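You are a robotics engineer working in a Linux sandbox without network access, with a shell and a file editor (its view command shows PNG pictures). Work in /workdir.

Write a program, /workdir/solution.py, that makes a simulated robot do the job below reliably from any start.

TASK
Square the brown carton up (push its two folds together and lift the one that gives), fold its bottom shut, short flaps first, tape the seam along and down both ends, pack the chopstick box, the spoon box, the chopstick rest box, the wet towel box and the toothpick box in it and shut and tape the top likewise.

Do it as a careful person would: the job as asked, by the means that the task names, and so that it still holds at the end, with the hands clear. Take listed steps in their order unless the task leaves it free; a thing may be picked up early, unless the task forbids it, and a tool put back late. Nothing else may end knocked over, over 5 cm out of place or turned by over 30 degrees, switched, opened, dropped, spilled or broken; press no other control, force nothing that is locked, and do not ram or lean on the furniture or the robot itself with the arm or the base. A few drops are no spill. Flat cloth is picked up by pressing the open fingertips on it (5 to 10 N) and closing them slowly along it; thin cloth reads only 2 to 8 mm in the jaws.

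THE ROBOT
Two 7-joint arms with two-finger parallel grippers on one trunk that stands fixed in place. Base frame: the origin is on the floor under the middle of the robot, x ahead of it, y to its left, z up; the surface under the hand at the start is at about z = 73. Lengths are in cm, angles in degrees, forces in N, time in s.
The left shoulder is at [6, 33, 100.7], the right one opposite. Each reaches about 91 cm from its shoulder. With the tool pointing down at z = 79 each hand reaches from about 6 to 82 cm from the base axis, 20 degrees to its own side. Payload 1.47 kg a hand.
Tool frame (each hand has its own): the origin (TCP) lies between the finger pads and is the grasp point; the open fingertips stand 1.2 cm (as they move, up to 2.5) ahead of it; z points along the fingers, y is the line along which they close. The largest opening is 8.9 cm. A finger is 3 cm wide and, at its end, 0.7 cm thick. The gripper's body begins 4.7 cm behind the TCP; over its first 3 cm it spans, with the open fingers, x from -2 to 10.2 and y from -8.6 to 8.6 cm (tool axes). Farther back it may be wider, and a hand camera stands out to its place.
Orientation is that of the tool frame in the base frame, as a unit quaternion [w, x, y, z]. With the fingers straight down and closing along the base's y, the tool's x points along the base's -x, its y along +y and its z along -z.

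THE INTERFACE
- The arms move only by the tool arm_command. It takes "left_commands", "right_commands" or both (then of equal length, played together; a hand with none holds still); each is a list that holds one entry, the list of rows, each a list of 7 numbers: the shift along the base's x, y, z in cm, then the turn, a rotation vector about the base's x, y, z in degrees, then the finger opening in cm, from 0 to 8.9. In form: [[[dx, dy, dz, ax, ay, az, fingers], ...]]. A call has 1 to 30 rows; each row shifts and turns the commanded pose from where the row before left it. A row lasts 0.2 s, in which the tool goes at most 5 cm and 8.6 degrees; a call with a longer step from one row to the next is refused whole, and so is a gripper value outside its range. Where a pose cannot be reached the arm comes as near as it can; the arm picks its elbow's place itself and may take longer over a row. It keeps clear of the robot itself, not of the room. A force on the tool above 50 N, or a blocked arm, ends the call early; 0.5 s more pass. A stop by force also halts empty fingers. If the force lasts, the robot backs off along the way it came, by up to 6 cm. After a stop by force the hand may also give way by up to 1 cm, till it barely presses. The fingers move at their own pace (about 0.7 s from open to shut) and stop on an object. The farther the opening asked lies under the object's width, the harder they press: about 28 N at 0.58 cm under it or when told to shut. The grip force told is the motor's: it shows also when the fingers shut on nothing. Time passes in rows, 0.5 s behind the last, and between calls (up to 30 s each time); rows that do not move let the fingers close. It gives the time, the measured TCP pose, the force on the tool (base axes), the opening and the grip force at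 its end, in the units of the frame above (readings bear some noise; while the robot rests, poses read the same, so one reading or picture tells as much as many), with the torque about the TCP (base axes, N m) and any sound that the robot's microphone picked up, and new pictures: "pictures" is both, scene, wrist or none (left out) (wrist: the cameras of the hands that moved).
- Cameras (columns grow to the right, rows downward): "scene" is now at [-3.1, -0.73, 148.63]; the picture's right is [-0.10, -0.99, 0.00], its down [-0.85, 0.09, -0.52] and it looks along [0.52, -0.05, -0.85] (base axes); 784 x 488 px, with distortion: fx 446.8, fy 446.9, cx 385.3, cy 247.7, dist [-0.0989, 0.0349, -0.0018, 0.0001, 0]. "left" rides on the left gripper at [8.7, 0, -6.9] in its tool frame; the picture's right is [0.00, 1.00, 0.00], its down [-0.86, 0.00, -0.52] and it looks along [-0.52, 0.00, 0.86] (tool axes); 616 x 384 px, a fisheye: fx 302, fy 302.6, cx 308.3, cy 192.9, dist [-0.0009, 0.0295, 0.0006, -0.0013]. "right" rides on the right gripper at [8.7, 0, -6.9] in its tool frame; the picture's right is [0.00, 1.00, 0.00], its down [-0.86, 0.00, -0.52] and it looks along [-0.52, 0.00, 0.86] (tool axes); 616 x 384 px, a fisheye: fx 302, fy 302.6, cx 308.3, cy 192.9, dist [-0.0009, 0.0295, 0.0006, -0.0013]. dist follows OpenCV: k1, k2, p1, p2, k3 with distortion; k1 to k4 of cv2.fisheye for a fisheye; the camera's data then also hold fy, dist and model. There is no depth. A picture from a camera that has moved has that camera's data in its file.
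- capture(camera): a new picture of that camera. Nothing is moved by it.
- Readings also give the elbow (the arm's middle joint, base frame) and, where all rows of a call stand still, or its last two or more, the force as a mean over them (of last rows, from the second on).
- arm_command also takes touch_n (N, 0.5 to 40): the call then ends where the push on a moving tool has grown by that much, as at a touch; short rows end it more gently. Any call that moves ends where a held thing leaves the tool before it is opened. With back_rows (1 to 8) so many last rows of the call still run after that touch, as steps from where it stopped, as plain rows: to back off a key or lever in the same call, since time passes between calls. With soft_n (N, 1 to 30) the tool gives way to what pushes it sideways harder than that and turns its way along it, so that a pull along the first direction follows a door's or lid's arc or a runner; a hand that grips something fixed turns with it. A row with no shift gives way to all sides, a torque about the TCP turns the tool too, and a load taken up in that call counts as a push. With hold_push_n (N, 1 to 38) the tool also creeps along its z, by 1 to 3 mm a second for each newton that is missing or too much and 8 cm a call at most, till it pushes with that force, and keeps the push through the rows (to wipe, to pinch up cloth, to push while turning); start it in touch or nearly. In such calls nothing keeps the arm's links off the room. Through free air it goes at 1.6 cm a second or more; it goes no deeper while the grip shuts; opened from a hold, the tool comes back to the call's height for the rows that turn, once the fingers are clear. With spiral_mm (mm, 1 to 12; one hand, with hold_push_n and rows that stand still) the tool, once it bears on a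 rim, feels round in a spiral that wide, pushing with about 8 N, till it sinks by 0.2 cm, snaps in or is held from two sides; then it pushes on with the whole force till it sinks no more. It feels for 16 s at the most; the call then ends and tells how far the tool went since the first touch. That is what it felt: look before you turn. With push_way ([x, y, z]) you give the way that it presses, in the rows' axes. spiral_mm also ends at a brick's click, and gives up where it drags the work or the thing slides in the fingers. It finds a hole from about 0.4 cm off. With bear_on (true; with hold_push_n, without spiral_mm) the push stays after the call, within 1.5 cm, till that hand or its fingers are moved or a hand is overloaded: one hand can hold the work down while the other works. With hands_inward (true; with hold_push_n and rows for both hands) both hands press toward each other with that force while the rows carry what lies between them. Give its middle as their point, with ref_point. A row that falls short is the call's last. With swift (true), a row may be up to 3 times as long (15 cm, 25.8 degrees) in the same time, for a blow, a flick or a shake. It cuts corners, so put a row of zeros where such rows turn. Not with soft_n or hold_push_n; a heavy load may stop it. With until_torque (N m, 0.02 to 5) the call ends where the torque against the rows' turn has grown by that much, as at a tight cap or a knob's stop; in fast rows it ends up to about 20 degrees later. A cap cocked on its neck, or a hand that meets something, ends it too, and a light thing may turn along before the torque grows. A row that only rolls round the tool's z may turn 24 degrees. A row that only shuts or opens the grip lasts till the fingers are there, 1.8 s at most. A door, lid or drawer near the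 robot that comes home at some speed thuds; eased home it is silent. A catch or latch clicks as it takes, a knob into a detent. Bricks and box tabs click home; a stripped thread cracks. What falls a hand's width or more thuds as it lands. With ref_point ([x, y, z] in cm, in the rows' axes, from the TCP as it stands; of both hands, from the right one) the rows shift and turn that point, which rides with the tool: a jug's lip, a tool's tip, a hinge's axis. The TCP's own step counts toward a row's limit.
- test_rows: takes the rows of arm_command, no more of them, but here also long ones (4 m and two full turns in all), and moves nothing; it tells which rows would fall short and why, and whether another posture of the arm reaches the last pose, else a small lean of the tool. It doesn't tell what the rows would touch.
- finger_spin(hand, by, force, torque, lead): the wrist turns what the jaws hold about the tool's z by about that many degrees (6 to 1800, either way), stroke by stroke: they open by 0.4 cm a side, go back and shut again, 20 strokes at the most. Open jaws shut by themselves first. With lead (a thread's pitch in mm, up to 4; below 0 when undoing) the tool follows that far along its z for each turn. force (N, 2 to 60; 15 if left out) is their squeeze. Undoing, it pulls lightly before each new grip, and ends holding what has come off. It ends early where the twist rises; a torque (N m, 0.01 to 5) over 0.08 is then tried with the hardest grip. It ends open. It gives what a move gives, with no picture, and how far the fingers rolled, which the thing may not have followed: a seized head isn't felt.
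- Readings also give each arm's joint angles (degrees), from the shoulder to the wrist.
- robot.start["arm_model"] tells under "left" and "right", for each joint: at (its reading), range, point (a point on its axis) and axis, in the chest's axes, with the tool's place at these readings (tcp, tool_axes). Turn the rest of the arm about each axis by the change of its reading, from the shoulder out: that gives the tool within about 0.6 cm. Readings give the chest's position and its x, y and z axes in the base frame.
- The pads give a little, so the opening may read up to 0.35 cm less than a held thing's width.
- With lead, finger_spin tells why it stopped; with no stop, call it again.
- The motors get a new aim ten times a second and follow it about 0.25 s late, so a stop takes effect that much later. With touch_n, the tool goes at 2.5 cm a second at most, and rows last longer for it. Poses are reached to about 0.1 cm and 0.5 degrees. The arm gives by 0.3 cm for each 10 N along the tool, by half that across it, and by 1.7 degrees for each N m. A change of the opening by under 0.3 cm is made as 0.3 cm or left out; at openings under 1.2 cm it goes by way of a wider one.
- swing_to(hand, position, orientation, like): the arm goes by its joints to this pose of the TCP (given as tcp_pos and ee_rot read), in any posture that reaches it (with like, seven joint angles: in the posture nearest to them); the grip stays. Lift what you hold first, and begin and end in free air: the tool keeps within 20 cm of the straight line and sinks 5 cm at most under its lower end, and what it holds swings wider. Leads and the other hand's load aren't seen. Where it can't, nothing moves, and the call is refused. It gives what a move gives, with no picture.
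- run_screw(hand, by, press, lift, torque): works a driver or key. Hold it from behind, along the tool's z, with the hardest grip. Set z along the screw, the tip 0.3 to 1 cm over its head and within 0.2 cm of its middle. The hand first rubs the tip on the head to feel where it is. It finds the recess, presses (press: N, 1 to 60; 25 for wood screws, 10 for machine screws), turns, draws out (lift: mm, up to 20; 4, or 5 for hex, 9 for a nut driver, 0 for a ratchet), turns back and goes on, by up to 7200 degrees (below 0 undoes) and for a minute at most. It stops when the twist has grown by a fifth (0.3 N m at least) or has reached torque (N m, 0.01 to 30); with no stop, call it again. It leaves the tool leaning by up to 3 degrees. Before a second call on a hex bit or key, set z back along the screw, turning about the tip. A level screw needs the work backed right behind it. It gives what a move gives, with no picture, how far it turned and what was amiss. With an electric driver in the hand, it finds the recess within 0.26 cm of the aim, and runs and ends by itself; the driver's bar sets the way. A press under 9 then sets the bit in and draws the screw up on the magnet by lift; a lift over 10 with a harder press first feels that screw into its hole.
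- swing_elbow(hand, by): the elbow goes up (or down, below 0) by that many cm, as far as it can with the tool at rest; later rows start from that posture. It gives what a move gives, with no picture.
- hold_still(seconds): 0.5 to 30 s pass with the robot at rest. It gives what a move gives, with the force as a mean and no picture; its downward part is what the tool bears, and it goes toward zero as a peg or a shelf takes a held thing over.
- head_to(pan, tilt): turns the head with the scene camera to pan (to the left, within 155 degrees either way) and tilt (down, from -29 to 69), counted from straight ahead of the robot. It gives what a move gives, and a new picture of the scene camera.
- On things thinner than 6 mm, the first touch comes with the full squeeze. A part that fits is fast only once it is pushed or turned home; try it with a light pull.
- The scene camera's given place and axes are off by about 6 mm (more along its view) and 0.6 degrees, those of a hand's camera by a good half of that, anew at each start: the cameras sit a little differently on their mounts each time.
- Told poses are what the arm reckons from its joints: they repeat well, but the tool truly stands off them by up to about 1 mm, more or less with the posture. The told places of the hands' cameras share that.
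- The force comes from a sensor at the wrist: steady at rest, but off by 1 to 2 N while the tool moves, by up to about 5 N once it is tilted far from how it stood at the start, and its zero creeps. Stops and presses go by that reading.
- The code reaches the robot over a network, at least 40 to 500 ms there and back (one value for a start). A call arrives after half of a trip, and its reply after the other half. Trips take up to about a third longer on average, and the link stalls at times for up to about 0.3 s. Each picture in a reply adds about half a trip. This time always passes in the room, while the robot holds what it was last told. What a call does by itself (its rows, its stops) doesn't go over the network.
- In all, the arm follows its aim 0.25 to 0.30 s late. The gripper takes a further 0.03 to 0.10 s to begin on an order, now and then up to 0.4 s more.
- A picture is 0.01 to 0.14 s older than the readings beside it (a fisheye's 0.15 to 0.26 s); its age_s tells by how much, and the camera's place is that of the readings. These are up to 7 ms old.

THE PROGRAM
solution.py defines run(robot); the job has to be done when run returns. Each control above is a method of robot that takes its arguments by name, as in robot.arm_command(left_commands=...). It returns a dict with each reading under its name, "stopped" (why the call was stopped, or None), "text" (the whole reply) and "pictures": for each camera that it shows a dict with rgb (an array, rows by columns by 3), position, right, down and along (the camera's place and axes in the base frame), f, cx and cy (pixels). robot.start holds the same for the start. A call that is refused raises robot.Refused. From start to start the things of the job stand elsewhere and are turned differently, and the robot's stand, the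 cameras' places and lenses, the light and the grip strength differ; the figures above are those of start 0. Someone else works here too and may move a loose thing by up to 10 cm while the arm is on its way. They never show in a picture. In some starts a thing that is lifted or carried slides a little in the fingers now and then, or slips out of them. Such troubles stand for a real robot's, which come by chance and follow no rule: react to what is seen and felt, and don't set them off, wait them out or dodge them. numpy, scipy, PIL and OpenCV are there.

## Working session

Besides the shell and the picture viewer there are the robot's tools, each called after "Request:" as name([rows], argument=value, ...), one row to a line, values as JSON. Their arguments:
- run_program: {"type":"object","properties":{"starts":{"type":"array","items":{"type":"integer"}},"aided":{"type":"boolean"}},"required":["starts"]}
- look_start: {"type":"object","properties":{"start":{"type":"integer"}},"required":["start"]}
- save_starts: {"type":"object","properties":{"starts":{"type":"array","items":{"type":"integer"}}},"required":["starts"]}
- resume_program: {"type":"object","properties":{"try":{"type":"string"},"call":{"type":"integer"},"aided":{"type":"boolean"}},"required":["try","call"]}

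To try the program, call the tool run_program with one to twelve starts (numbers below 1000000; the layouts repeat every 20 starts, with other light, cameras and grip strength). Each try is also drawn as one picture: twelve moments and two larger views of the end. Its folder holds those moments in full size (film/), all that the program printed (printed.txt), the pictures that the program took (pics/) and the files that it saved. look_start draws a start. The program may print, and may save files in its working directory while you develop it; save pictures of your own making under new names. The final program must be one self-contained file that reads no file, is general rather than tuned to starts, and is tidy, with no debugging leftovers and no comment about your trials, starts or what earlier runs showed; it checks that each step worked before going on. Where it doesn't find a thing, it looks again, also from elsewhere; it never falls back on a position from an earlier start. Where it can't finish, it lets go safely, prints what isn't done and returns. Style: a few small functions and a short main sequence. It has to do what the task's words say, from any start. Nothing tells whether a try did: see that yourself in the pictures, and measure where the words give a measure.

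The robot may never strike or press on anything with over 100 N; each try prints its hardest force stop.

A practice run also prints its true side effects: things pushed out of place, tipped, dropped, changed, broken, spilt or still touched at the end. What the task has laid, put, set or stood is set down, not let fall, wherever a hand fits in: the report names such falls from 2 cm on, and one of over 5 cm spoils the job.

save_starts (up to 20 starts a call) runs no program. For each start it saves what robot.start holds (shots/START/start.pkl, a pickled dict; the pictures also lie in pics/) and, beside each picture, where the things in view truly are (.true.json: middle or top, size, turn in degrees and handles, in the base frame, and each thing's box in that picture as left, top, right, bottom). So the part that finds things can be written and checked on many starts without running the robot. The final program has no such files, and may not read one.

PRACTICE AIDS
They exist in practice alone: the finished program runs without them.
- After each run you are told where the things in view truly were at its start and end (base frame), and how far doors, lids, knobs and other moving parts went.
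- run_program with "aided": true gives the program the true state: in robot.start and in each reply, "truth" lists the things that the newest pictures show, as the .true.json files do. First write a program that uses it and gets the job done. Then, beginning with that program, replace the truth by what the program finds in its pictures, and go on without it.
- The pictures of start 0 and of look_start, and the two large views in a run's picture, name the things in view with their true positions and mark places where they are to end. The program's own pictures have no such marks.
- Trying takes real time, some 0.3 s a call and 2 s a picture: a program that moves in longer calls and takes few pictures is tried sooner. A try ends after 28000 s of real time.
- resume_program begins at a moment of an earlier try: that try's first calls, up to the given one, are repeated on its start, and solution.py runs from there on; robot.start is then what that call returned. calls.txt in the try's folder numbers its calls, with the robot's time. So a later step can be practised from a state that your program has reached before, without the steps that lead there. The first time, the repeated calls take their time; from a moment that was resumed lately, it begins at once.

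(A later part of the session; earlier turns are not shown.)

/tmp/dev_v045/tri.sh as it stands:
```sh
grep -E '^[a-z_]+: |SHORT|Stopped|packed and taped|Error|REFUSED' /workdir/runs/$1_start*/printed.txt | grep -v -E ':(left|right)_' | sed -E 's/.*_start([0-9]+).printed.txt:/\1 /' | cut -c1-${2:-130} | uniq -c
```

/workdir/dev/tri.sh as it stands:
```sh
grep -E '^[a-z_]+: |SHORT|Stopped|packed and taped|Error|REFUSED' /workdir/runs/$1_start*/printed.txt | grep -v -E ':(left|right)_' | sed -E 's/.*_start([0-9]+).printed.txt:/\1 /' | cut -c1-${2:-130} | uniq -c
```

Request:
run_program(starts=[122,123,124,125,126,128,129,138,141,143,146,149])

```text
start 122: the program ran to its end; ended at 1353 s after 591 calls; force stops 0; side effects: none; picture: runs/056_start122/film.png
truly, at the start (base frame, cm): chopstick box middle [45.4, -47.2, 75.3], turned 1.0 degrees; brown carton inside top [39.4, 4.2, 82.6], turned -89.0 degrees; spoon box middle [33.0, 26.3, 75.6], turned -92.0 degrees; chopstick rest box middle [40.5, 27.8, 75.3], turned -86.0 degrees; wet towel box middle [48.2, 27.4, 75.6], turned -88.0 degrees; toothpick box middle [59.4, 29.4, 75.4], turned 145.0 degrees; brown carton back wall middle [44.2, -12.7, 75.0], turned to 178.0 degrees (shut 90.0, open 0.0); brown carton back top flap middle [53.6, -12.5, 75.0], turned to 0.0 degrees (shut 90.0, open 0.0); teal prep board middle [44.6, -5.2, 73.4], turned -89.0 degrees; brown carton back bottom flap middle [34.8, -12.9, 75.0], turned to 0.0 degrees (shut 90.0, open 0.0); brown carton front top flap middle [53.3, 4.5, 74.0], turned to 0.0 degrees (shut 90.0, open 0.0); brown carton left wall middle [43.8, 7.8, 74.7], turned to 2.0 degrees (shut 90.0, open 0.0); brown carton front bottom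 flap middle [34.5, 4.1, 74.0], turned to 0.0 degrees (shut 90.0, open 0.0); brown carton left top flap middle [52.8, 8.0, 74.7], turned to 0.0 degrees (shut 90.0, open 0.0); brown carton left bottom flap middle [34.8, 7.6, 74.7], turned to 0.0 degrees (shut 90.0, open 0.0); red tape gun middle [45.0, -34.7, 76.7], turned 1.0 degrees
truly, at the end (base frame, cm): brown carton middle [62.2, 0.1, 79.0], turned -90.0 degrees; brown carton left top flap middle [53.5, 7.9, 83.7], turned to 90.0 degrees (shut 90.0, open 0.0); brown carton right top flap middle [53.6, -7.8, 83.7], turned to 90.0 degrees (shut 90.0, open 0.0); brown carton back top flap middle [49.2, 0.0, 84.1], turned to 90.3 degrees (shut 90.0, open 0.0)
truly, parts that move: brown carton back wall turns from 90 (shut) to 0 (open) degrees: 178 at the start, 45 to 178 on the way, 90.2 at the end; brown carton back top flap turns from 90 (shut) to 0 (open) degrees: 0 at the start, -1.8 to 90.3 on the way, 90.3 at the end; brown carton back bottom flap turns from 90 (shut) to 0 (open) degrees: 0 at the start, 0 to 90.3 on the way, 90 at the end; brown carton front top flap turns from 90 (shut) to 0 (open) degrees: 0 at the start, -2.4 to 90.3 on the way, 90.2 at the end; brown carton left wall turns from 90 (shut) to 0 (open) degrees: 2 at the start, 2 to 135 on the way, 89.8 at the end; brown carton front bottom flap turns from 90 (shut) to 0 (open) degrees: 0 at the start, -1.6 to 90.3 on the way, 90 at the end; brown carton left top flap turns from 90 (shut) to 0 (open) degrees: 0 at the start, 0 to 99.5 on the way, 90 at the end; brown carton left bottom flap turns from 90 (shut) to 0 (open) degrees: 0 at the start, 0 to 98.4 on the way, 89.7 at the end

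start 123: the program ran to its end; ended at 1159 s after 523 calls; force stops 0; side effects: none; picture: runs/056_start123/film.png
truly, at the start (base frame, cm): brown carton middle [48.9, 5.4, 74.0], turned -89.0 degrees; chopstick box middle [50.2, -46.1, 75.3], turned 1.0 degrees; brown carton inside top [44.5, 5.4, 82.6], turned -89.0 degrees; spoon box middle [37.3, 28.3, 75.6], turned -87.0 degrees; chopstick rest box middle [45.3, 27.9, 75.3], turned -92.0 degrees; wet towel box middle [54.6, 37.0, 75.6], turned 97.0 degrees; toothpick box middle [64.3, 28.9, 75.4], turned 99.0 degrees; brown carton back wall middle [49.2, -11.6, 75.0], turned to 178.0 degrees (shut 90.0, open 0.0); brown carton back bottom flap middle [39.8, -11.7, 75.0], turned to 0.0 degrees (shut 90.0, open 0.0); teal prep board middle [49.6, -4.1, 73.4], turned -89.0 degrees; brown carton back top flap middle [58.6, -11.4, 75.0], turned to 0.0 degrees (shut 90.0, open 0.0); brown carton front bottom flap middle [39.6, 5.3, 74.0], turned to 0.0 degrees (shut 90.0, open 0.0); brown carton left wall middle [48.9, 8.9, 74.7], turned to 2.0 degrees (shut 90.0, open 0.0); brown carton left bottom flap middle [39.9, 8.8, 74.7], turned to 0.0 degrees (shut 90.0, open 0.0); brown carton front top flap middle [58.3, 5.6, 74.0], turned to 0.0 degrees (shut 90.0, open 0.0); brown carton left top flap middle [57.9, 9.1, 74.7], turned to 0.0 degrees (shut 90.0, open 0.0)
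truly, at the end (base frame, cm): brown carton middle [62.4, 0.0, 79.0], turned -90.0 degrees; brown carton right top flap middle [53.7, -7.8, 83.7], turned to 90.0 degrees (shut 90.0, open 0.0); brown carton left top flap middle [53.8, 7.9, 83.7], turned to 90.0 degrees (shut 90.0, open 0.0); brown carton back top flap middle [49.4, 0.0, 84.1], turned to 90.3 degrees (shut 90.0, open 0.0)
truly, parts that move: brown carton back wall turns from 90 (shut) to 0 (open) degrees: 178 at the start, 45 to 178 on the way, 90.2 at the end; brown carton back bottom flap turns from 90 (shut) to 0 (open) degrees: 0 at the start, 0 to 90.3 on the way, 90 at the end; brown carton back top flap turns from 90 (shut) to 0 (open) degrees: 0 at the start, -1.5 to 90.3 on the way, 90.3 at the end; brown carton front bottom flap turns from 90 (shut) to 0 (open) degrees: 0 at the start, -1.5 to 90.3 on the way, 90 at the end; brown carton left wall turns from 90 (shut) to 0 (open) degrees: 2 at the start, 2 to 135 on the way, 89.8 at the end; brown carton left bottom flap turns from 90 (shut) to 0 (open) degrees: 0 at the start, 0 to 97.3 on the way, 89.7 at the end; brown carton front top flap turns from 90 (shut) to 0 (open) degrees: 0 at the start, -2.6 to 90.3 on the way, 90.2 at the end; brown carton left top flap turns from 90 (shut) to 0 (open) degrees: 0 at the start, 0 to 97 on the way, 90 at the end

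start 124: the program ran to its end; ended at 1075 s after 504 calls; force stops 0; side effects: none; picture: runs/056_start124/film.png
truly, at the start (base frame, cm): brown carton middle [43.2, 5.5, 74.0], turned -90.0 degrees; chopstick box middle [45.6, -46.4, 75.3], turned 6.0 degrees; brown carton inside top [38.8, 5.5, 82.6], turned -90.0 degrees; spoon box middle [31.1, 26.9, 75.6], turned 97.0 degrees; chopstick rest box middle [45.0, 27.1, 75.3], turned 90.0 degrees; wet towel box middle [48.6, 38.3, 75.6], turned 9.0 degrees; toothpick box middle [62.2, 33.0, 75.3], turned 132.0 degrees; brown carton back wall middle [43.2, -11.5, 75.0], turned to 178.0 degrees (shut 90.0, open 0.0); brown carton back top flap middle [52.6, -11.6, 75.0], turned to 0.0 degrees (shut 90.0, open 0.0); teal prep board middle [43.7, -4.0, 73.4], turned -90.0 degrees; brown carton back bottom flap middle [33.8, -11.5, 75.0], turned to 0.0 degrees (shut 90.0, open 0.0); brown carton front top flap middle [52.6, 5.4, 74.0], turned to 0.0 degrees (shut 90.0, open 0.0); brown carton left wall middle [43.2, 9.0, 74.7], turned to 2.0 degrees (shut 90.0, open 0.0); brown carton front bottom flap middle [33.8, 5.5, 74.0], turned to 0.0 degrees (shut 90.0, open 0.0); brown carton left top flap middle [52.2, 8.9, 74.7], turned to 0.0 degrees (shut 90.0, open 0.0); red tape gun middle [43.5, -33.5, 76.7], turned 0.0 degrees
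truly, at the end (base frame, cm): brown carton middle [60.4, -0.2, 79.0], turned -91.0 degrees; brown carton right top flap middle [51.6, -7.9, 83.7], turned to 90.0 degrees (shut 90.0, open 0.0); brown carton left top flap middle [51.9, 7.8, 83.7], turned to 90.0 degrees (shut 90.0, open 0.0); brown carton back top flap middle [47.4, 0.0, 84.1], turned to 90.3 degrees (shut 90.0, open 0.0); brown carton right wall middle [51.5, -12.2, 79.0], turned to 89.9 degrees (shut 90.0, open 0.0)
truly, parts that move: brown carton back wall turns from 90 (shut) to 0 (open) degrees: 178 at the start, 45 to 178 on the way, 90.1 at the end; brown carton back top flap turns from 90 (shut) to 0 (open) degrees: 0 at the start, -1.5 to 90.3 on the way, 90.3 at the end; brown carton back bottom flap turns from 90 (shut) to 0 (open) degrees: 0 at the start, 0 to 90.3 on the way, 90 at the end; brown carton front top flap turns from 90 (shut) to 0 (open) degrees: 0 at the start, -2.8 to 90.3 on the way, 90.2 at the end; brown carton left wall turns from 90 (shut) to 0 (open) degrees: 2 at the start, 2 to 135 on the way, 89.9 at the end; brown carton front bottom flap turns from 90 (shut) to 0 (open) degrees: 0 at the start, -1.7 to 90.3 on the way, 90 at the end; brown carton left top flap turns from 90 (shut) to 0 (open) degrees: 0 at the start, 0 to 97.5 on the way, 90 at the end; brown carton right wall turns from 90 (shut) to 0 (open) degrees: 2 at the start, 2 to 93.7 on the way, 89.9 at the end

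start 125: the program ran to its end; ended at 1289 s after 521 calls; force stops 0; side effects: none; picture: runs/056_start125/film.png
truly, at the start (base frame, cm): brown carton middle [44.4, 13.0, 74.0], turned -89.0 degrees; chopstick box middle [49.6, -40.1, 75.3], turned 171.0 degrees; brown carton inside top [39.9, 12.9, 82.6], turned -89.0 degrees; spoon box middle [32.6, 35.7, 75.6], turned -87.0 degrees; chopstick rest box middle [41.5, 42.2, 75.3], turned -94.0 degrees; wet towel box middle [48.6, 36.0, 75.6], turned -88.0 degrees; toothpick box middle [57.7, 40.7, 75.4], turned 3.0 degrees; brown carton back wall middle [44.8, -4.0, 75.0], turned to 178.0 degrees (shut 90.0, open 0.0); brown carton back top flap middle [54.1, -3.8, 75.0], turned to 0.0 degrees (shut 90.0, open 0.0); teal prep board middle [45.1, 3.5, 73.4], turned -89.0 degrees; brown carton back bottom flap middle [35.4, -4.2, 75.0], turned to 0.0 degrees (shut 90.0, open 0.0); brown carton front top flap middle [53.8, 13.2, 74.0], turned to 0.0 degrees (shut 90.0, open 0.0); brown carton left wall middle [44.3, 16.5, 74.7], turned to 2.0 degrees (shut 90.0, open 0.0); brown carton left top flap middle [53.3, 16.7, 74.7], turned to 0.0 degrees (shut 90.0, open 0.0); brown carton front bottom flap middle [35.0, 12.8, 74.0], turned to 0.0 degrees (shut 90.0, open 0.0); brown carton left bottom flap middle [35.3, 16.3, 74.7], turned to 0.0 degrees (shut 90.0, open 0.0)
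truly, at the end (base frame, cm): brown carton middle [62.3, -0.2, 79.0], turned -91.0 degrees; brown carton right top flap middle [53.4, -7.9, 83.7], turned to 90.0 degrees (shut 90.0, open 0.0); brown carton left top flap middle [53.8, 7.8, 83.7], turned to 90.0 degrees (shut 90.0, open 0.0); brown carton back top flap middle [49.2, 0.0, 84.1], turned to 90.3 degrees (shut 90.0, open 0.0)
truly, parts that move: brown carton back wall turns from 90 (shut) to 0 (open) degrees: 178 at the start, 45 to 178 on the way, 90.2 at the end; brown carton back top flap turns from 90 (shut) to 0 (open) degrees: 0 at the start, 0 to 90.3 on the way, 90.3 at the end; brown carton back bottom flap turns from 90 (shut) to 0 (open) degrees: 0 at the start, 0 to 90.3 on the way, 90 at the end; brown carton front top flap turns from 90 (shut) to 0 (open) degrees: 0 at the start, -2.9 to 90.3 on the way, 90.2 at the end; brown carton left wall turns from 90 (shut) to 0 (open) degrees: 2 at the start, 2 to 135 on the way, 89.8 at the end; brown carton left top flap turns from 90 (shut) to 0 (open) degrees: 0 at the start, 0 to 97.7 on the way, 90 at the end; brown carton front bottom flap turns from 90 (shut) to 0 (open) degrees: 0 at the start, -1.5 to 90.3 on the way, 90 at the end; brown carton left bottom flap turns from 90 (shut) to 0 (open) degrees: 0 at the start, 0 to 96.3 on the way, 89.7 at the end

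start 126: the program ran to its end; ended at 1057 s after 515 calls; force stops 0; side effects: none; picture: runs/056_start126/film.png
truly, at the start (base frame, cm): brown carton middle [49.4, 21.0, 74.0], turned -90.0 degrees; chopstick box middle [58.1, -32.1, 75.3], turned 169.0 degrees; brown carton inside top [44.9, 21.0, 82.6], turned -90.0 degrees; spoon box middle [34.9, 48.2, 75.6], turned 82.0 degrees; chopstick rest box middle [46.6, 51.3, 75.3], turned -176.0 degrees; wet towel box middle [66.3, 50.3, 75.6], turned 169.0 degrees; toothpick box middle [64.2, 39.1, 75.4], turned -149.0 degrees; brown carton back bottom flap middle [39.9, 4.1, 75.0], turned to 0.0 degrees (shut 90.0, open 0.0); brown carton right bottom flap middle [40.3, 0.6, 74.3], turned to -0.0 degrees (shut 90.0, open 0.0); brown carton back wall middle [49.3, 4.0, 75.0], turned to 178.0 degrees (shut 90.0, open 0.0); teal prep board middle [49.8, 11.5, 73.4], turned -90.0 degrees; brown carton front bottom flap middle [40.0, 21.1, 74.0], turned to 0.0 degrees (shut 90.0, open 0.0); brown carton left bottom flap middle [40.4, 24.6, 74.7], turned to 0.0 degrees (shut 90.0, open 0.0); brown carton back top flap middle [58.7, 4.0, 75.0], turned to 0.0 degrees (shut 90.0, open 0.0); brown carton left wall middle [49.4, 24.5, 74.7], turned to 2.0 degrees (shut 90.0, open 0.0); red tape gun middle [49.5, -18.0, 76.7], turned 0.0 degrees
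truly, at the end (base frame, cm): brown carton middle [62.1, 8.7, 79.0], turned -81.0 degrees; brown carton left top flap middle [52.4, 15.2, 83.7], turned to 90.0 degrees (shut 90.0, open 0.0); brown carton back top flap middle [49.2, 6.7, 84.1], turned to 90.3 degrees (shut 90.0, open 0.0); brown carton left wall middle [51.7, 19.5, 79.0], turned to 89.8 degrees (shut 90.0, open 0.0); brown carton front top flap middle [57.9, 8.1, 84.1], turned to 90.2 degrees (shut 90.0, open 0.0); brown carton back wall middle [45.0, 6.1, 79.0], turned to 90.2 degrees (shut 90.0, open 0.0)
truly, parts that move: brown carton back bottom flap turns from 90 (shut) to 0 (open) degrees: 0 at the start, 0 to 90.3 on the way, 90 at the end; brown carton right bottom flap turns from 90 (shut) to 0 (open) degrees: -0 at the start, -0 to 97.1 on the way, 89.7 at the end; brown carton back wall turns from 90 (shut) to 0 (open) degrees: 178 at the start, 45 to 178 on the way, 90.2 at the end; brown carton front bottom flap turns from 90 (shut) to 0 (open) degrees: 0 at the start, -0.9 to 90.3 on the way, 90 at the end; brown carton left bottom flap turns from 90 (shut) to 0 (open) degrees: 0 at the start, 0 to 99.4 on the way, 89.7 at the end; brown carton back top flap turns from 90 (shut) to 0 (open) degrees: 0 at the start, -1.4 to 90.3 on the way, 90.3 at the end; brown carton left wall turns from 90 (shut) to 0 (open) degrees: 2 at the start, 2 to 135 on the way, 89.8 at the end; brown carton right wall turns from 90 (shut) to 0 (open) degrees: 2 at the start, 2 to 93.7 on the way, 89.8 at the end

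start 128: the program ran to its end; ended at 1094 s after 499 calls; force stops 0; side effects: none; picture: runs/056_start128/film.png
truly, at the start (base frame, cm): brown carton middle [37.9, 12.5, 74.0], turned -90.0 degrees; chopstick box middle [38.5, -39.0, 75.3], turned 0.0 degrees; brown carton inside top [33.4, 12.5, 82.6], turned -90.0 degrees; spoon box middle [26.5, 35.5, 75.6], turned -88.0 degrees; chopstick rest box middle [34.5, 35.0, 75.3], turned -93.0 degrees; wet towel box middle [42.5, 35.5, 75.6], turned -89.0 degrees; toothpick box middle [53.8, 29.0, 75.4], turned 80.0 degrees; brown carton back top flap middle [47.3, -4.5, 75.0], turned to 0.0 degrees (shut 90.0, open 0.0); brown carton back wall middle [37.9, -4.5, 75.0], turned to 178.0 degrees (shut 90.0, open 0.0); brown carton front top flap middle [47.3, 12.5, 74.0], turned to 0.0 degrees (shut 90.0, open 0.0); teal prep board middle [38.4, 3.0, 73.4], turned -90.0 degrees; brown carton left top flap middle [46.9, 16.0, 74.7], turned to 0.0 degrees (shut 90.0, open 0.0); brown carton left wall middle [37.9, 16.0, 74.7], turned to 2.0 degrees (shut 90.0, open 0.0); brown carton back bottom flap middle [28.5, -4.5, 75.0], turned to 0.0 degrees (shut 90.0, open 0.0); brown carton front bottom flap middle [28.5, 12.5, 74.0], turned to 0.0 degrees (shut 90.0, open 0.0); carton leaflet middle [73.4, 6.6, 86.3], turned -83.0 degrees
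truly, at the end (base frame, cm): brown carton middle [55.8, -0.1, 79.0], turned -91.0 degrees; brown carton right top flap middle [47.0, -7.8, 83.7], turned to 90.0 degrees (shut 90.0, open 0.0); brown carton left top flap middle [47.3, 7.9, 83.7], turned to 90.0 degrees (shut 90.0, open 0.0); brown carton back top flap middle [42.8, 0.1, 84.1], turned to 90.3 degrees (shut 90.0, open 0.0); brown carton right wall middle [47.0, -12.1, 79.0], turned to 89.9 degrees (shut 90.0, open 0.0); brown carton left wall middle [47.3, 12.3, 79.0], turned to 89.9 degrees (shut 90.0, open 0.0); red tape gun middle [39.3, -26.6, 76.7], turned 1.0 degrees
truly, parts that move: brown carton back top flap turns from 90 (shut) to 0 (open) degrees: 0 at the start, -1 to 90.3 on the way, 90.3 at the end; brown carton back wall turns from 90 (shut) to 0 (open) degrees: 178 at the start, 45 to 178 on the way, 90.1 at the end; brown carton front top flap turns from 90 (shut) to 0 (open) degrees: 0 at the start, -2.1 to 90.3 on the way, 90.1 at the end; brown carton left top flap turns from 90 (shut) to 0 (open) degrees: 0 at the start, 0 to 97.3 on the way, 90 at the end; brown carton left wall turns from 90 (shut) to 0 (open) degrees: 2 at the start, 2 to 135 on the way, 89.9 at the end; brown carton back bottom flap turns from 90 (shut) to 0 (open) degrees: 0 at the start, 0 to 90.3 on the way, 90 at the end; brown carton front bottom flap turns from 90 (shut) to 0 (open) degrees: 0 at the start, -0.7 to 90.3 on the way, 90 at the end; brown carton right wall turns from 90 (shut) to 0 (open) degrees: 2 at the start, 2 to 94.8 on the way, 89.9 at the end

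start 129: the program ran to its end; ended at 1064 s after 494 calls; force stops 0; side effects: none; picture: runs/056_start129/film.png
truly, at the start (base frame, cm): brown carton middle [39.9, 9.4, 74.0], turned -91.0 degrees; chopstick box middle [40.9, -45.3, 75.3], turned -178.0 degrees; brown carton inside top [35.5, 9.5, 82.6], turned -91.0 degrees; spoon box middle [27.7, 40.6, 75.6], turned -82.0 degrees; chopstick rest box middle [31.3, 27.6, 75.3], turned -169.0 degrees; wet towel box middle [39.4, 40.8, 75.6], turned 87.0 degrees; toothpick box middle [57.6, 27.8, 75.4], turned -117.0 degrees; brown carton back top flap middle [48.9, -7.8, 75.0], turned to 0.0 degrees (shut 90.0, open 0.0); carton leaflet middle [74.5, -7.9, 86.3], turned -84.0 degrees; brown carton front top flap middle [49.3, 9.2, 74.0], turned to 0.0 degrees (shut 90.0, open 0.0); brown carton left top flap middle [49.0, 12.7, 74.7], turned to 0.0 degrees (shut 90.0, open 0.0); brown carton back wall middle [39.6, -7.6, 75.0], turned to 178.0 degrees (shut 90.0, open 0.0); teal prep board middle [40.2, -0.1, 73.4], turned -91.0 degrees; brown carton left wall middle [40.0, 12.9, 74.7], turned to 2.0 degrees (shut 90.0, open 0.0); brown carton back bottom flap middle [30.2, -7.4, 75.0], turned to 0.0 degrees (shut 90.0, open 0.0); brown carton front bottom flap middle [30.5, 9.6, 74.0], turned to 0.0 degrees (shut 90.0, open 0.0)
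truly, at the end (base frame, cm): brown carton middle [57.4, -0.2, 79.0], turned -91.0 degrees; brown carton right top flap middle [48.5, -7.9, 83.7], turned to 90.0 degrees (shut 90.0, open 0.0); brown carton left top flap middle [48.8, 7.8, 83.7], turned to 90.0 degrees (shut 90.0, open 0.0); brown carton back top flap middle [44.3, 0.0, 84.1], turned to 90.3 degrees (shut 90.0, open 0.0); brown carton right wall middle [48.4, -12.3, 79.0], turned to 89.9 degrees (shut 90.0, open 0.0); brown carton left wall middle [48.9, 12.1, 79.0], turned to 89.9 degrees (shut 90.0, open 0.0); red tape gun middle [40.1, -29.6, 76.7], turned -1.0 degrees
truly, parts that move: brown carton back top flap turns from 90 (shut) to 0 (open) degrees: 0 at the start, -0.9 to 90.3 on the way, 90.3 at the end; brown carton front top flap turns from 90 (shut) to 0 (open) degrees: 0 at the start, -3.1 to 90.3 on the way, 90.2 at the end; brown carton left top flap turns from 90 (shut) to 0 (open) degrees: 0 at the start, 0 to 98.4 on the way, 90 at the end; brown carton back wall turns from 90 (shut) to 0 (open) degrees: 178 at the start, 45 to 178 on the way, 90.1 at the end; brown carton left wall turns from 90 (shut) to 0 (open) degrees: 2 at the start, 2 to 135 on the way, 89.9 at the end; brown carton back bottom flap turns from 90 (shut) to 0 (open) degrees: 0 at the start, 0 to 90.3 on the way, 90 at the end; brown carton front bottom flap turns from 90 (shut) to 0 (open) degrees: 0 at the start, -1.5 to 90.3 on the way, 90 at the end; brown carton right wall turns from 90 (shut) to 0 (open) degrees: 2 at the start, 2 to 93.7 on the way, 89.9 at the end

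start 138: the program ran to its end; ended at 1131 s after 531 calls; force stops 0; side effects: none; picture: runs/056_start138/film.png
truly, at the start (base frame, cm): brown carton middle [64.4, 13.7, 74.0], turned -90.0 degrees; chopstick box middle [70.1, -42.5, 75.2], turned 5.0 degrees; brown carton inside top [59.9, 13.7, 82.6], turned -90.0 degrees; spoon box middle [53.3, 36.8, 75.6], turned -88.0 degrees; chopstick rest box middle [61.3, 36.2, 75.3], turned -93.0 degrees; wet towel box middle [69.3, 36.6, 75.6], turned -89.0 degrees; toothpick box middle [77.3, 39.0, 75.4], turned 167.0 degrees; brown carton back bottom flap middle [54.9, -3.2, 75.0], turned to 0.0 degrees (shut 90.0, open 0.0); brown carton back wall middle [64.3, -3.3, 75.0], turned to 178.0 degrees (shut 90.0, open 0.0); teal prep board middle [64.8, 4.2, 73.4], turned -90.0 degrees; brown carton front bottom flap middle [55.0, 13.7, 74.0], turned to 0.0 degrees (shut 90.0, open 0.0); brown carton left bottom flap middle [55.4, 17.2, 74.7], turned to 0.0 degrees (shut 90.0, open 0.0); brown carton back top flap middle [73.7, -3.4, 75.0], turned to 0.0 degrees (shut 90.0, open 0.0); brown carton left wall middle [64.4, 17.2, 74.7], turned to 2.0 degrees (shut 90.0, open 0.0); red tape gun middle [64.5, -25.3, 76.7], turned 0.0 degrees; brown carton front top flap middle [73.8, 13.6, 74.0], turned to 0.0 degrees (shut 90.0, open 0.0)
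truly, at the end (base frame, cm): brown carton middle [67.4, -0.4, 79.0], turned -91.0 degrees
truly, parts that move: brown carton back bottom flap turns from 90 (shut) to 0 (open) degrees: 0 at the start, -1.5 to 90.3 on the way, 90 at the end; brown carton back wall turns from 90 (shut) to 0 (open) degrees: 178 at the start, 45 to 178 on the way, 90.1 at the end; brown carton front bottom flap turns from 90 (shut) to 0 (open) degrees: 0 at the start, -1.5 to 90.3 on the way, 90 at the end; brown carton left bottom flap turns from 90 (shut) to 0 (open) degrees: 0 at the start, 0 to 96.2 on the way, 89.7 at the end; brown carton back top flap turns from 90 (shut) to 0 (open) degrees: 0 at the start, -1.5 to 90.3 on the way, 90.3 at the end; brown carton left wall turns from 90 (shut) to 0 (open) degrees: 2 at the start, 2 to 135 on the way, 89.9 at the end; brown carton front top flap turns from 90 (shut) to 0 (open) degrees: 0 at the start, -2.6 to 90.3 on the way, 90.2 at the end; brown carton right wall turns from 90 (shut) to 0 (open) degrees: 2 at the start, 2 to 93.7 on the way, 89.9 at the end

start 141: the program ran to its end; ended at 1099 s after 540 calls; force stops 0; side effects: none; picture: runs/056_start141/film.png
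truly, at the start (base frame, cm): chopstick box middle [70.1, -44.4, 75.3], turned 146.0 degrees; brown carton inside top [61.0, 10.6, 82.6], turned -90.0 degrees; spoon box middle [54.4, 33.6, 75.6], turned -88.0 degrees; chopstick rest box middle [62.4, 33.1, 75.3], turned -93.0 degrees; wet towel box middle [70.4, 33.5, 75.6], turned -89.0 degrees; toothpick box middle [78.6, 37.1, 75.4], turned -168.0 degrees; brown carton back bottom flap middle [56.0, -6.4, 75.0], turned to 0.0 degrees (shut 90.0, open 0.0); brown carton back wall middle [65.3, -6.4, 75.0], turned to 178.0 degrees (shut 90.0, open 0.0); brown carton front bottom flap middle [56.1, 10.6, 74.0], turned to 0.0 degrees (shut 90.0, open 0.0); teal prep board middle [65.9, 1.0, 73.4], turned -90.0 degrees; brown carton left bottom flap middle [56.5, 14.1, 74.7], turned to 0.0 degrees (shut 90.0, open 0.0); red tape gun middle [65.5, -28.4, 76.7], turned 0.0 degrees; brown carton back top flap middle [74.7, -6.5, 75.0], turned to 0.0 degrees (shut 90.0, open 0.0); brown carton left wall middle [65.5, 14.1, 74.7], turned to 2.0 degrees (shut 90.0, open 0.0); brown carton front top flap middle [74.9, 10.5, 74.0], turned to 0.0 degrees (shut 90.0, open 0.0); brown carton left top flap middle [74.5, 14.0, 74.7], turned to 0.0 degrees (shut 90.0, open 0.0)
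truly, at the end (base frame, cm): brown carton middle [68.9, -0.1, 79.0], turned -90.0 degrees
truly, parts that move: brown carton back bottom flap turns from 90 (shut) to 0 (open) degrees: 0 at the start, 0 to 90.3 on the way, 90 at the end; brown carton back wall turns from 90 (shut) to 0 (open) degrees: 178 at the start, 45 to 178 on the way, 90.2 at the end; brown carton front bottom flap turns from 90 (shut) to 0 (open) degrees: 0 at the start, -1.4 to 90.3 on the way, 90 at the end; brown carton left bottom flap turns from 90 (shut) to 0 (open) degrees: 0 at the start, 0 to 96.1 on the way, 89.7 at the end; brown carton back top flap turns from 90 (shut) to 0 (open) degrees: 0 at the start, -1.4 to 90.3 on the way, 90.3 at the end; brown carton left wall turns from 90 (shut) to 0 (open) degrees: 2 at the start, 2 to 135 on the way, 89.8 at the end; brown carton front top flap turns from 90 (shut) to 0 (open) degrees: 0 at the start, -2.8 to 90.3 on the way, 90.2 at the end; brown carton left top flap turns from 90 (shut) to 0 (open) degrees: 0 at the start, 0 to 97 on the way, 90 at the end

start 143: the program ran to its end; ended at 1174 s after 559 calls; force stops 0; side effects: none; picture: runs/056_start143/film.png
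truly, at the start (base frame, cm): brown carton middle [48.9, 5.4, 74.0], turned -89.0 degrees; chopstick box middle [50.2, -46.1, 75.3], turned 1.0 degrees; brown carton inside top [44.5, 5.4, 82.6], turned -89.0 degrees; spoon box middle [37.3, 28.3, 75.6], turned -87.0 degrees; chopstick rest box middle [45.3, 27.9, 75.3], turned -92.0 degrees; wet towel box middle [54.6, 37.0, 75.6], turned 97.0 degrees; toothpick box middle [64.3, 28.9, 75.4], turned 99.0 degrees; brown carton back wall middle [49.2, -11.6, 75.0], turned to 178.0 degrees (shut 90.0, open 0.0); brown carton back bottom flap middle [39.8, -11.7, 75.0], turned to 0.0 degrees (shut 90.0, open 0.0); teal prep board middle [49.6, -4.1, 73.4], turned -89.0 degrees; brown carton back top flap middle [58.6, -11.4, 75.0], turned to 0.0 degrees (shut 90.0, open 0.0); brown carton front bottom flap middle [39.6, 5.3, 74.0], turned to 0.0 degrees (shut 90.0, open 0.0); brown carton left wall middle [48.9, 8.9, 74.7], turned to 2.0 degrees (shut 90.0, open 0.0); brown carton left bottom flap middle [39.9, 8.8, 74.7], turned to 0.0 degrees (shut 90.0, open 0.0); red tape gun middle [49.9, -33.5, 76.7], turned 1.0 degrees; brown carton front top flap middle [58.3, 5.6, 74.0], turned to 0.0 degrees (shut 90.0, open 0.0)
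truly, at the end (base frame, cm): brown carton middle [62.2, 0.0, 79.0], turned -90.0 degrees; brown carton right top flap middle [53.5, -7.9, 83.7], turned to 90.0 degrees (shut 90.0, open 0.0); brown carton left top flap middle [53.5, 7.9, 83.7], turned to 90.0 degrees (shut 90.0, open 0.0); brown carton back top flap middle [49.1, 0.0, 84.1], turned to 90.3 degrees (shut 90.0, open 0.0)
truly, parts that move: brown carton back wall turns from 90 (shut) to 0 (open) degrees: 178 at the start, 45 to 178 on the way, 90.1 at the end; brown carton back bottom flap turns from 90 (shut) to 0 (open) degrees: 0 at the start, 0 to 90.3 on the way, 90 at the end; brown carton back top flap turns from 90 (shut) to 0 (open) degrees: 0 at the start, -2.9 to 90.3 on the way, 90.3 at the end; brown carton front bottom flap turns from 90 (shut) to 0 (open) degrees: 0 at the start, -2.7 to 90.3 on the way, 90 at the end; brown carton left wall turns from 90 (shut) to 0 (open) degrees: 2 at the start, 2 to 135 on the way, 89.9 at the end; brown carton left bottom flap turns from 90 (shut) to 0 (open) degrees: 0 at the start, 0 to 96.6 on the way, 89.7 at the end; brown carton front top flap turns from 90 (shut) to 0 (open) degrees: 0 at the start, -2.4 to 90.3 on the way, 90.2 at the end; brown carton right bottom flap turns from 90 (shut) to 0 (open) degrees: -0 at the start, -0 to 97.1 on the way, 89.7 at the end

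start 146: the program ran to its end; ended at 1171 s after 507 calls; force stops 0; side effects: none; picture: runs/056_start146/film.png
truly, at the start (base frame, cm): brown carton middle [49.4, 21.0, 74.0], turned -90.0 degrees; chopstick box middle [58.1, -32.1, 75.3], turned 169.0 degrees; brown carton inside top [44.9, 21.0, 82.6], turned -90.0 degrees; spoon box middle [34.9, 48.2, 75.6], turned 82.0 degrees; chopstick rest box middle [46.6, 51.3, 75.3], turned -176.0 degrees; wet towel box middle [66.3, 50.3, 75.6], turned 169.0 degrees; toothpick box middle [64.2, 39.1, 75.4], turned -149.0 degrees; brown carton back bottom flap middle [39.9, 4.1, 75.0], turned to 0.0 degrees (shut 90.0, open 0.0); brown carton back wall middle [49.3, 4.0, 75.0], turned to 178.0 degrees (shut 90.0, open 0.0); teal prep board middle [49.8, 11.5, 73.4], turned -90.0 degrees; brown carton front bottom flap middle [40.0, 21.1, 74.0], turned to 0.0 degrees (shut 90.0, open 0.0); brown carton back top flap middle [58.7, 4.0, 75.0], turned to 0.0 degrees (shut 90.0, open 0.0); brown carton left bottom flap middle [40.4, 24.6, 74.7], turned to 0.0 degrees (shut 90.0, open 0.0); red tape gun middle [49.5, -18.0, 76.7], turned 0.0 degrees; brown carton left wall middle [49.4, 24.5, 74.7], turned to 2.0 degrees (shut 90.0, open 0.0); brown carton front top flap middle [58.8, 21.0, 74.0], turned to 0.0 degrees (shut 90.0, open 0.0)
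truly, at the end (base frame, cm): brown carton middle [62.1, 6.9, 79.0], turned -84.0 degrees; brown carton left top flap middle [52.7, 13.9, 83.7], turned to 90.0 degrees (shut 90.0, open 0.0); brown carton back top flap middle [49.2, 5.6, 84.1], turned to 90.3 degrees (shut 90.0, open 0.0); brown carton left wall middle [52.3, 18.2, 79.0], turned to 89.9 degrees (shut 90.0, open 0.0); brown carton front top flap middle [57.8, 6.5, 84.1], turned to 90.2 degrees (shut 90.0, open 0.0)
truly, parts that move: brown carton back bottom flap turns from 90 (shut) to 0 (open) degrees: 0 at the start, 0 to 90.3 on the way, 90 at the end; brown carton back wall turns from 90 (shut) to 0 (open) degrees: 178 at the start, 45 to 178 on the way, 90.1 at the end; brown carton front bottom flap turns from 90 (shut) to 0 (open) degrees: 0 at the start, -0.5 to 90.3 on the way, 90 at the end; brown carton back top flap turns from 90 (shut) to 0 (open) degrees: 0 at the start, -1.5 to 90.3 on the way, 90.3 at the end; brown carton left bottom flap turns from 90 (shut) to 0 (open) degrees: 0 at the start, 0 to 97.1 on the way, 89.7 at the end; brown carton left wall turns from 90 (shut) to 0 (open) degrees: 2 at the start, 2 to 135 on the way, 89.9 at the end; brown carton front top flap turns from 90 (shut) to 0 (open) degrees: 0 at the start, -3.2 to 90.3 on the way, 90.2 at the end; brown carton right wall turns from 90 (shut) to 0 (open) degrees: 2 at the start, 2 to 93.7 on the way, 89.9 at the end

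start 149: the program ran to its end; ended at 1070 s after 524 calls; force stops 0; side effects: none; picture: runs/056_start149/film.png
truly, at the start (base frame, cm): brown carton middle [39.9, 9.4, 74.0], turned -91.0 degrees; chopstick box middle [40.9, -45.3, 75.3], turned -178.0 degrees; brown carton inside top [35.5, 9.5, 82.6], turned -91.0 degrees; spoon box middle [27.7, 40.6, 75.6], turned -82.0 degrees; chopstick rest box middle [31.3, 27.6, 75.3], turned -169.0 degrees; wet towel box middle [39.4, 40.8, 75.6], turned 87.0 degrees; toothpick box middle [57.6, 27.8, 75.4], turned -117.0 degrees; brown carton back wall middle [39.6, -7.6, 75.0], turned to 178.0 degrees (shut 90.0, open 0.0); brown carton back bottom flap middle [30.2, -7.4, 75.0], turned to 0.0 degrees (shut 90.0, open 0.0); brown carton back top flap middle [48.9, -7.8, 75.0], turned to 0.0 degrees (shut 90.0, open 0.0); teal prep board middle [40.2, -0.1, 73.4], turned -91.0 degrees; brown carton left wall middle [40.0, 12.9, 74.7], turned to 2.0 degrees (shut 90.0, open 0.0); brown carton front bottom flap middle [30.5, 9.6, 74.0], turned to 0.0 degrees (shut 90.0, open 0.0); brown carton front top flap middle [49.3, 9.2, 74.0], turned to 0.0 degrees (shut 90.0, open 0.0); brown carton left bottom flap middle [31.0, 13.1, 74.7], turned to 0.0 degrees (shut 90.0, open 0.0); brown carton left top flap middle [49.0, 12.7, 74.7], turned to 0.0 degrees (shut 90.0, open 0.0)
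truly, at the end (base frame, cm): brown carton middle [57.4, -0.2, 79.0], turned -91.0 degrees; brown carton right top flap middle [48.6, -7.9, 83.7], turned to 90.0 degrees (shut 90.0, open 0.0); brown carton left top flap middle [48.8, 7.8, 83.7], turned to 90.0 degrees (shut 90.0, open 0.0); brown carton back top flap middle [44.4, 0.0, 84.1], turned to 90.3 degrees (shut 90.0, open 0.0); brown carton right wall middle [48.5, -12.3, 79.0], turned to 89.9 degrees (shut 90.0, open 0.0); brown carton left wall middle [48.9, 12.1, 79.0], turned to 89.9 degrees (shut 90.0, open 0.0); red tape gun middle [39.8, -29.5, 76.7], turned 0.0 degrees
truly, parts that move: brown carton back wall turns from 90 (shut) to 0 (open) degrees: 178 at the start, 45 to 178 on the way, 90.1 at the end; brown carton back bottom flap turns from 90 (shut) to 0 (open) degrees: 0 at the start, 0 to 90.3 on the way, 90 at the end; brown carton back top flap turns from 90 (shut) to 0 (open) degrees: 0 at the start, -1.5 to 90.3 on the way, 90.3 at the end; brown carton left wall turns from 90 (shut) to 0 (open) degrees: 2 at the start, 2 to 135 on the way, 89.9 at the end; brown carton front bottom flap turns from 90 (shut) to 0 (open) degrees: 0 at the start, -1.5 to 90.3 on the way, 90 at the end; brown carton front top flap turns from 90 (shut) to 0 (open) degrees: 0 at the start, -2.6 to 90.3 on the way, 90.2 at the end; brown carton left bottom flap turns from 90 (shut) to 0 (open) degrees: 0 at the start, 0 to 97.7 on the way, 89.7 at the end; brown carton left top flap turns from 90 (shut) to 0 (open) degrees: 0 at the start, 0 to 98.8 on the way, 90 at the end
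```

```bash
cd /workdir; sh dev/tri.sh 056 150; grep -h "set down" runs/056*/printed.txt | awk '{print $4}' | sort -n | tail -12 | tr '\n' ' '; python3 dev/ends.py 056
```

```text
      2 122 pack: stopped in row 4 (left hand): the held thing left the tool; the commanded pose is now the measured one
      1 122 The carton is packed and taped.
      1 123 The carton is packed and taped.
      1 124 The carton is packed and taped.
      1 125 The carton is packed and taped.
      1 126 The carton is packed and taped.
      1 128 The carton is packed and taped.
      1 129 The carton is packed and taped.
      1 138 The carton is packed and taped.
      1 141   691 SHORT [ 30.  27. 119.] 43.60889473490471 0.43612831970373045 [27.8, 51.6, 23.8, 23.6, -19.0, 106.5, 128.2] t: 691.4
      1 141   696 SHORT [ 55.7   0.5 114.7] 9.189050682726894 0.3506100552379123 [22.4, -7.1, 12.7, 99.9, -12.7, 68.6, 37.9] t: 695.7
      1 141 pack: the right hand fell short of its aim
      1 141   697 SHORT [ 29.9  27.  119. ] 43.4272326404811 0.16207668440735748 [29.0, 50.7, 17.9, 24.3, -14.0, 106.1, 127.2] t: 697.2
      1 141   707 SHORT [ 54.7   0.  114.7] 8.219291177669119 0.22451919432463194 [22.5, -7.7, 12.8, 100.6, -12.1, 68.3, 38.3] t: 706.9
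      1 141 pack: the right hand fell short of its aim
      1 141   776 SHORT [ 30.  27. 119.] 43.327602056887486 0.3010979299559157 [29.9, 52.0, 16.2, 21.3, -13.5, 107.2, 126.1] t: 776.5
      1 141   781 SHORT [ 55.7   0.5 114.7] 9.064900342959328 0.27691443126188386 [24.5, -6.8, 10.6, 99.6, -12.6, 68.7, 37.8] t: 781.2
      1 141 pack: the right hand fell short of its aim
      1 141 The carton is packed and taped.
      1 143 pack: the chopstick rest box is not in the jaws
      1 143 The carton is packed and taped.
      1 146 The carton is packed and taped.
      1 149 pack: stopped in row 14 (left hand): the held thing left the tool; the commanded pose is now the measured one
      1 149 The carton is packed and taped.
0.15 0.17 0.2 0.37 0.39 0.48 0.48 0.49 0.58 0.62 0.69 0.71 
```

View /workdir/v/a.png

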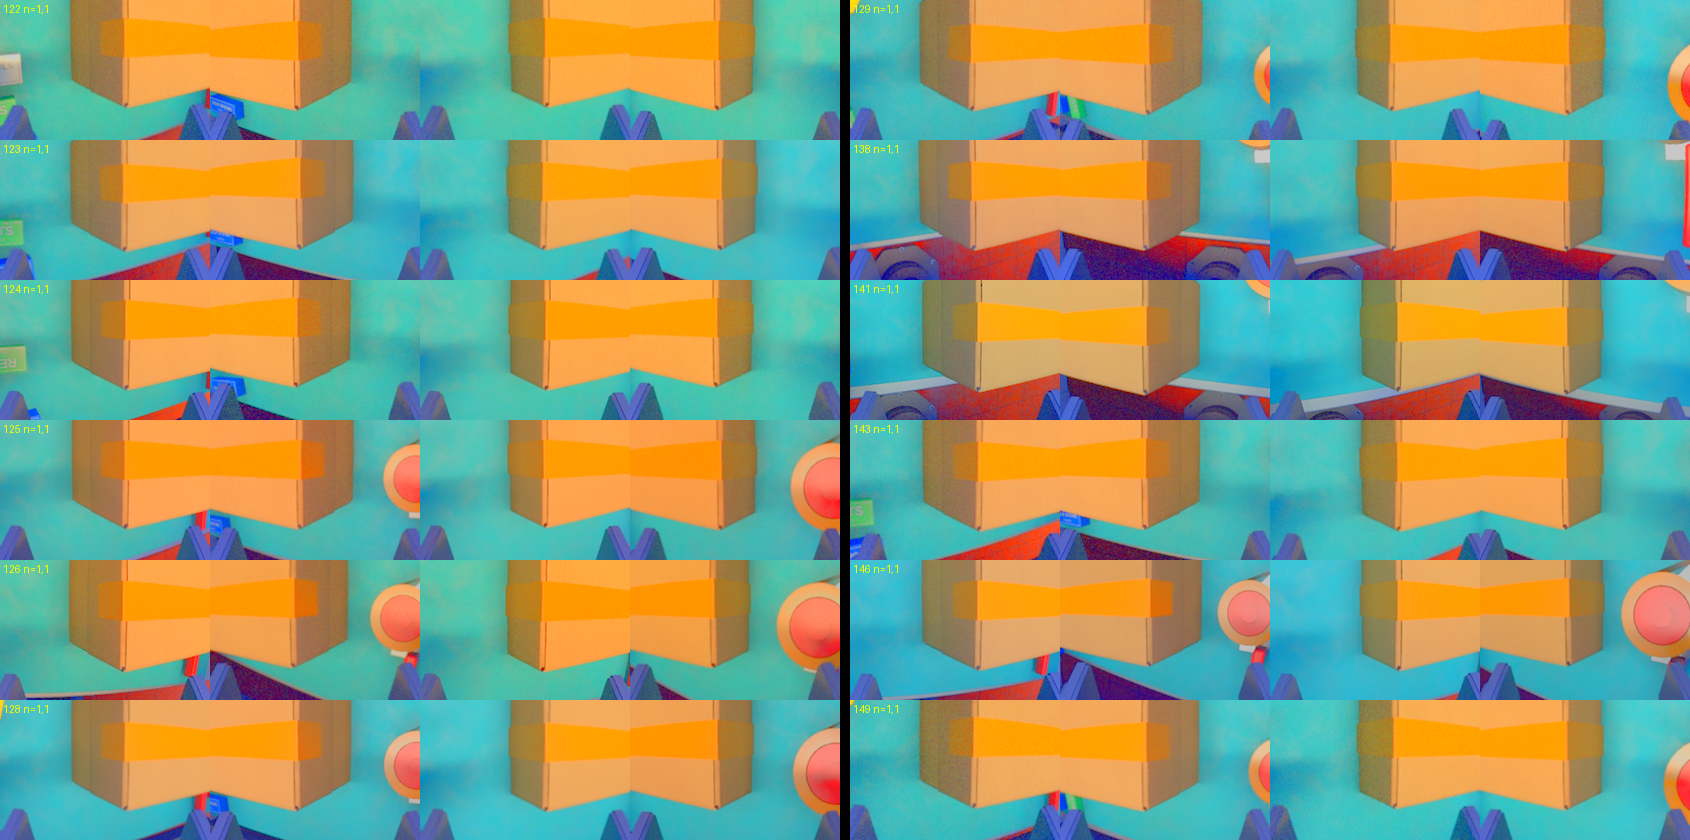

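```bash
cd /workdir; grep -n -v '^ *$' runs/056_start141/printed.txt | sed -n '/ 66[0-9] /,/ 800 /p' | cut -c1-260 | head -75
```

```text
131:  663 bare chopstick rest box 1.0
132:  664 straddle 1.8 0 l[62.4 32.8 83.3]F[ 0 -1  0]w6.3
133:  669 grip l[62.3 32.8 77.3]F[ 1 -1  0]w4.5
134:  685 set down -0.08 l[59.9 -4.9 78.1]F[ 0 -1 -2]w4.5
135:  691 SHORT [ 30.  27. 119.] 43.60889473490471 0.43612831970373045 [27.8, 51.6, 23.8, 23.6, -19.0, 106.5, 128.2] t: 691.4
136:left_tcp_pos: [59.89, -2.44, 107.1]
137:left_ee_rot: [0.0, 0.703, 0.711, -0.003]
138:left_contact_force: [0.4, -0.9, -0.4]
139:left_torque: [0.08, 0.04, 0.01]
140:left_width: 5.26
141:left_finger_force: 0.1
142:left_joint angles: [27.8, 51.6, 23.8, 23.6, -19.0, 106.5, 128.2]
143:left_elbow: [28.01, 19.02, 115.09]
144:left hand out of reach, approached as far as the arm can: row 2 (row 2: the arm is stretched; short by 0
145:  691 find HALF_SHUT [61.   0.5] 0.0 q 0.34 err None
146:  691 swing right 7.9 [ 24. -48.  -4. 125. -11.  81.  21.]
147:  696 SHORT [ 55.7   0.5 114.7] 9.189050682726894 0.3506100552379123 [22.4, -7.1, 12.7, 99.9, -12.7, 68.6, 37.9] t: 695.7
148:left_tcp_pos: [59.85, -2.43, 107.11]
149:left_ee_rot: [-0.001, 0.703, 0.711, -0.003]
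150:left_contact_force: [0.6, -1.0, -0.3]
151:left_torque: [0.1, 0.08, 0.01]
152:left_width: 5.26
153:left_finger_force: 0.0
154:left_joint angles: [28.1, 51.9, 23.2, 22.9, -18.6, 106.8, 128.0]
155:left_elbow: [28.01, 18.9, 115.0]
156:right_tcp_pos: [50.33, -6.86, 116.0]
157:right_ee_rot: [0.003, 0.98, 0.0, 0.2]
158:right_contact_force: [0.6, -
159:pack: the right hand fell short of its aim
160:  697 SHORT [ 29.9  27.  119. ] 43.4272326404811 0.16207668440735748 [29.0, 50.7, 17.9, 24.3, -14.0, 106.1, 127.2] t: 697.2
161:left_tcp_pos: [59.75, -2.4, 107.36]
162:left_ee_rot: [0.0, 0.704, 0.71, -0.003]
163:left_contact_force: [0.5, -1.1, -0.2]
164:left_torque: [0.12, 0.06, 0.01]
165:left_width: 5.26
166:left_finger_force: 0.0
167:left_joint angles: [29.0, 50.7, 17.9, 24.3, -14.0, 106.1, 127.2]
168:left_elbow: [27.82, 19.09, 115.4]
169:left hand out of reach, approached as far as the arm can: row 1 (row 1: the arm is stretched; short by 0.7
170:  697 find HALF_SHUT [61.   0.5] 0.0 q 0.34 err None
171:  697 swing right 2.9 [  5. -56.   6. 138.  -2.  56.  11.]
172:  703 find HALF_SHUT [60.  0.] 0.0 q 0.73 0.73 err None
173:  703 swing right 8.0 [ 24. -48.  -4. 125. -11.  81.  21.]
174:  707 SHORT [ 54.7   0.  114.7] 8.219291177669119 0.22451919432463194 [22.5, -7.7, 12.8, 100.6, -12.1, 68.3, 38.3] t: 706.9
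175:left_tcp_pos: [59.74, -2.38, 107.37]
176:left_ee_rot: [-0.001, 0.703, 0.711, -0.003]
177:left_contact_force: [0.3, -0.9, -0.2]
178:left_torque: [0.09, 0.03, 0.01]
179:left_width: 5.26
180:left_finger_force: 0.1
181:left_joint angles: [29.6, 51.2, 16.4, 23.0, -13.0, 106.6, 126.8]
182:left_elbow: [27.9, 18.91, 115.11]
183:right_tcp_pos: [49.94, -6.61, 115.9]
184:right_ee_rot: [-0.001, 0.98, -0.001, 0.198]
185:right_contact_force:
186:pack: the right hand fell short of its aim
187:  711 find HALF_SHUT [61.   0.5] 0.0 q 0.34 err None
188:  711 swing right 4.3 [  3. -48.   6. 125.   1.  80.   9.]
189:  718 find HALF_SHUT [59.5  0. ] 0.0 q 0.73 0.72 err None
190:  718 swing right 8.1 [ 24. -48.  -4. 125. -11.  81.  21.]
191:  723 survey HALF_SHUT [59.9  0. ] 0.4 q 0.83 err None
192:  727 area wet towel box [np.float32(66.0)]
193:  727 find BOXES[3] [71.  33.5] -90 q 0.35 err None
194:  727 swing left 5.9 [  8. -48.   4. 125.  -2.  80.  12.]
195:  738 find BOXES[3] [70. 33.] -90 q 1.21 1.21 err None
196:  738 swing left 10.2 [ -0. -49.   8. 125.   4.  80.   6.]
197:  743 survey BOXES[3] [70.6 33.1] 91.1 q 0.84 err None
198:  748 bare wet towel box 0.0
199:  750 straddle 1.8 0 l[70.6 33.2 84. ]F[ 0 -1  0]w6.8
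200:  754 grip l[70.6 33.1 78. ]F[ 0 -1  0]w4.9
201:  770 set down 0.06 l[60.  -4.6 81.7]F[ 0 -1  0]w4.9
202:  776 SHORT [ 30.  27. 119.] 43.327602056887486 0.3010979299559157 [29.9, 52.0, 16.2, 21.3, -13.5, 107.2, 126.1] t: 776.5
203:left_tcp_pos: [59.89, -2.21, 107.57]
204:left_ee_rot: [0.001, 0.706, 0.708, 0.001]
205:left_contact_force: [0.6, -1.0, -0.3]
```

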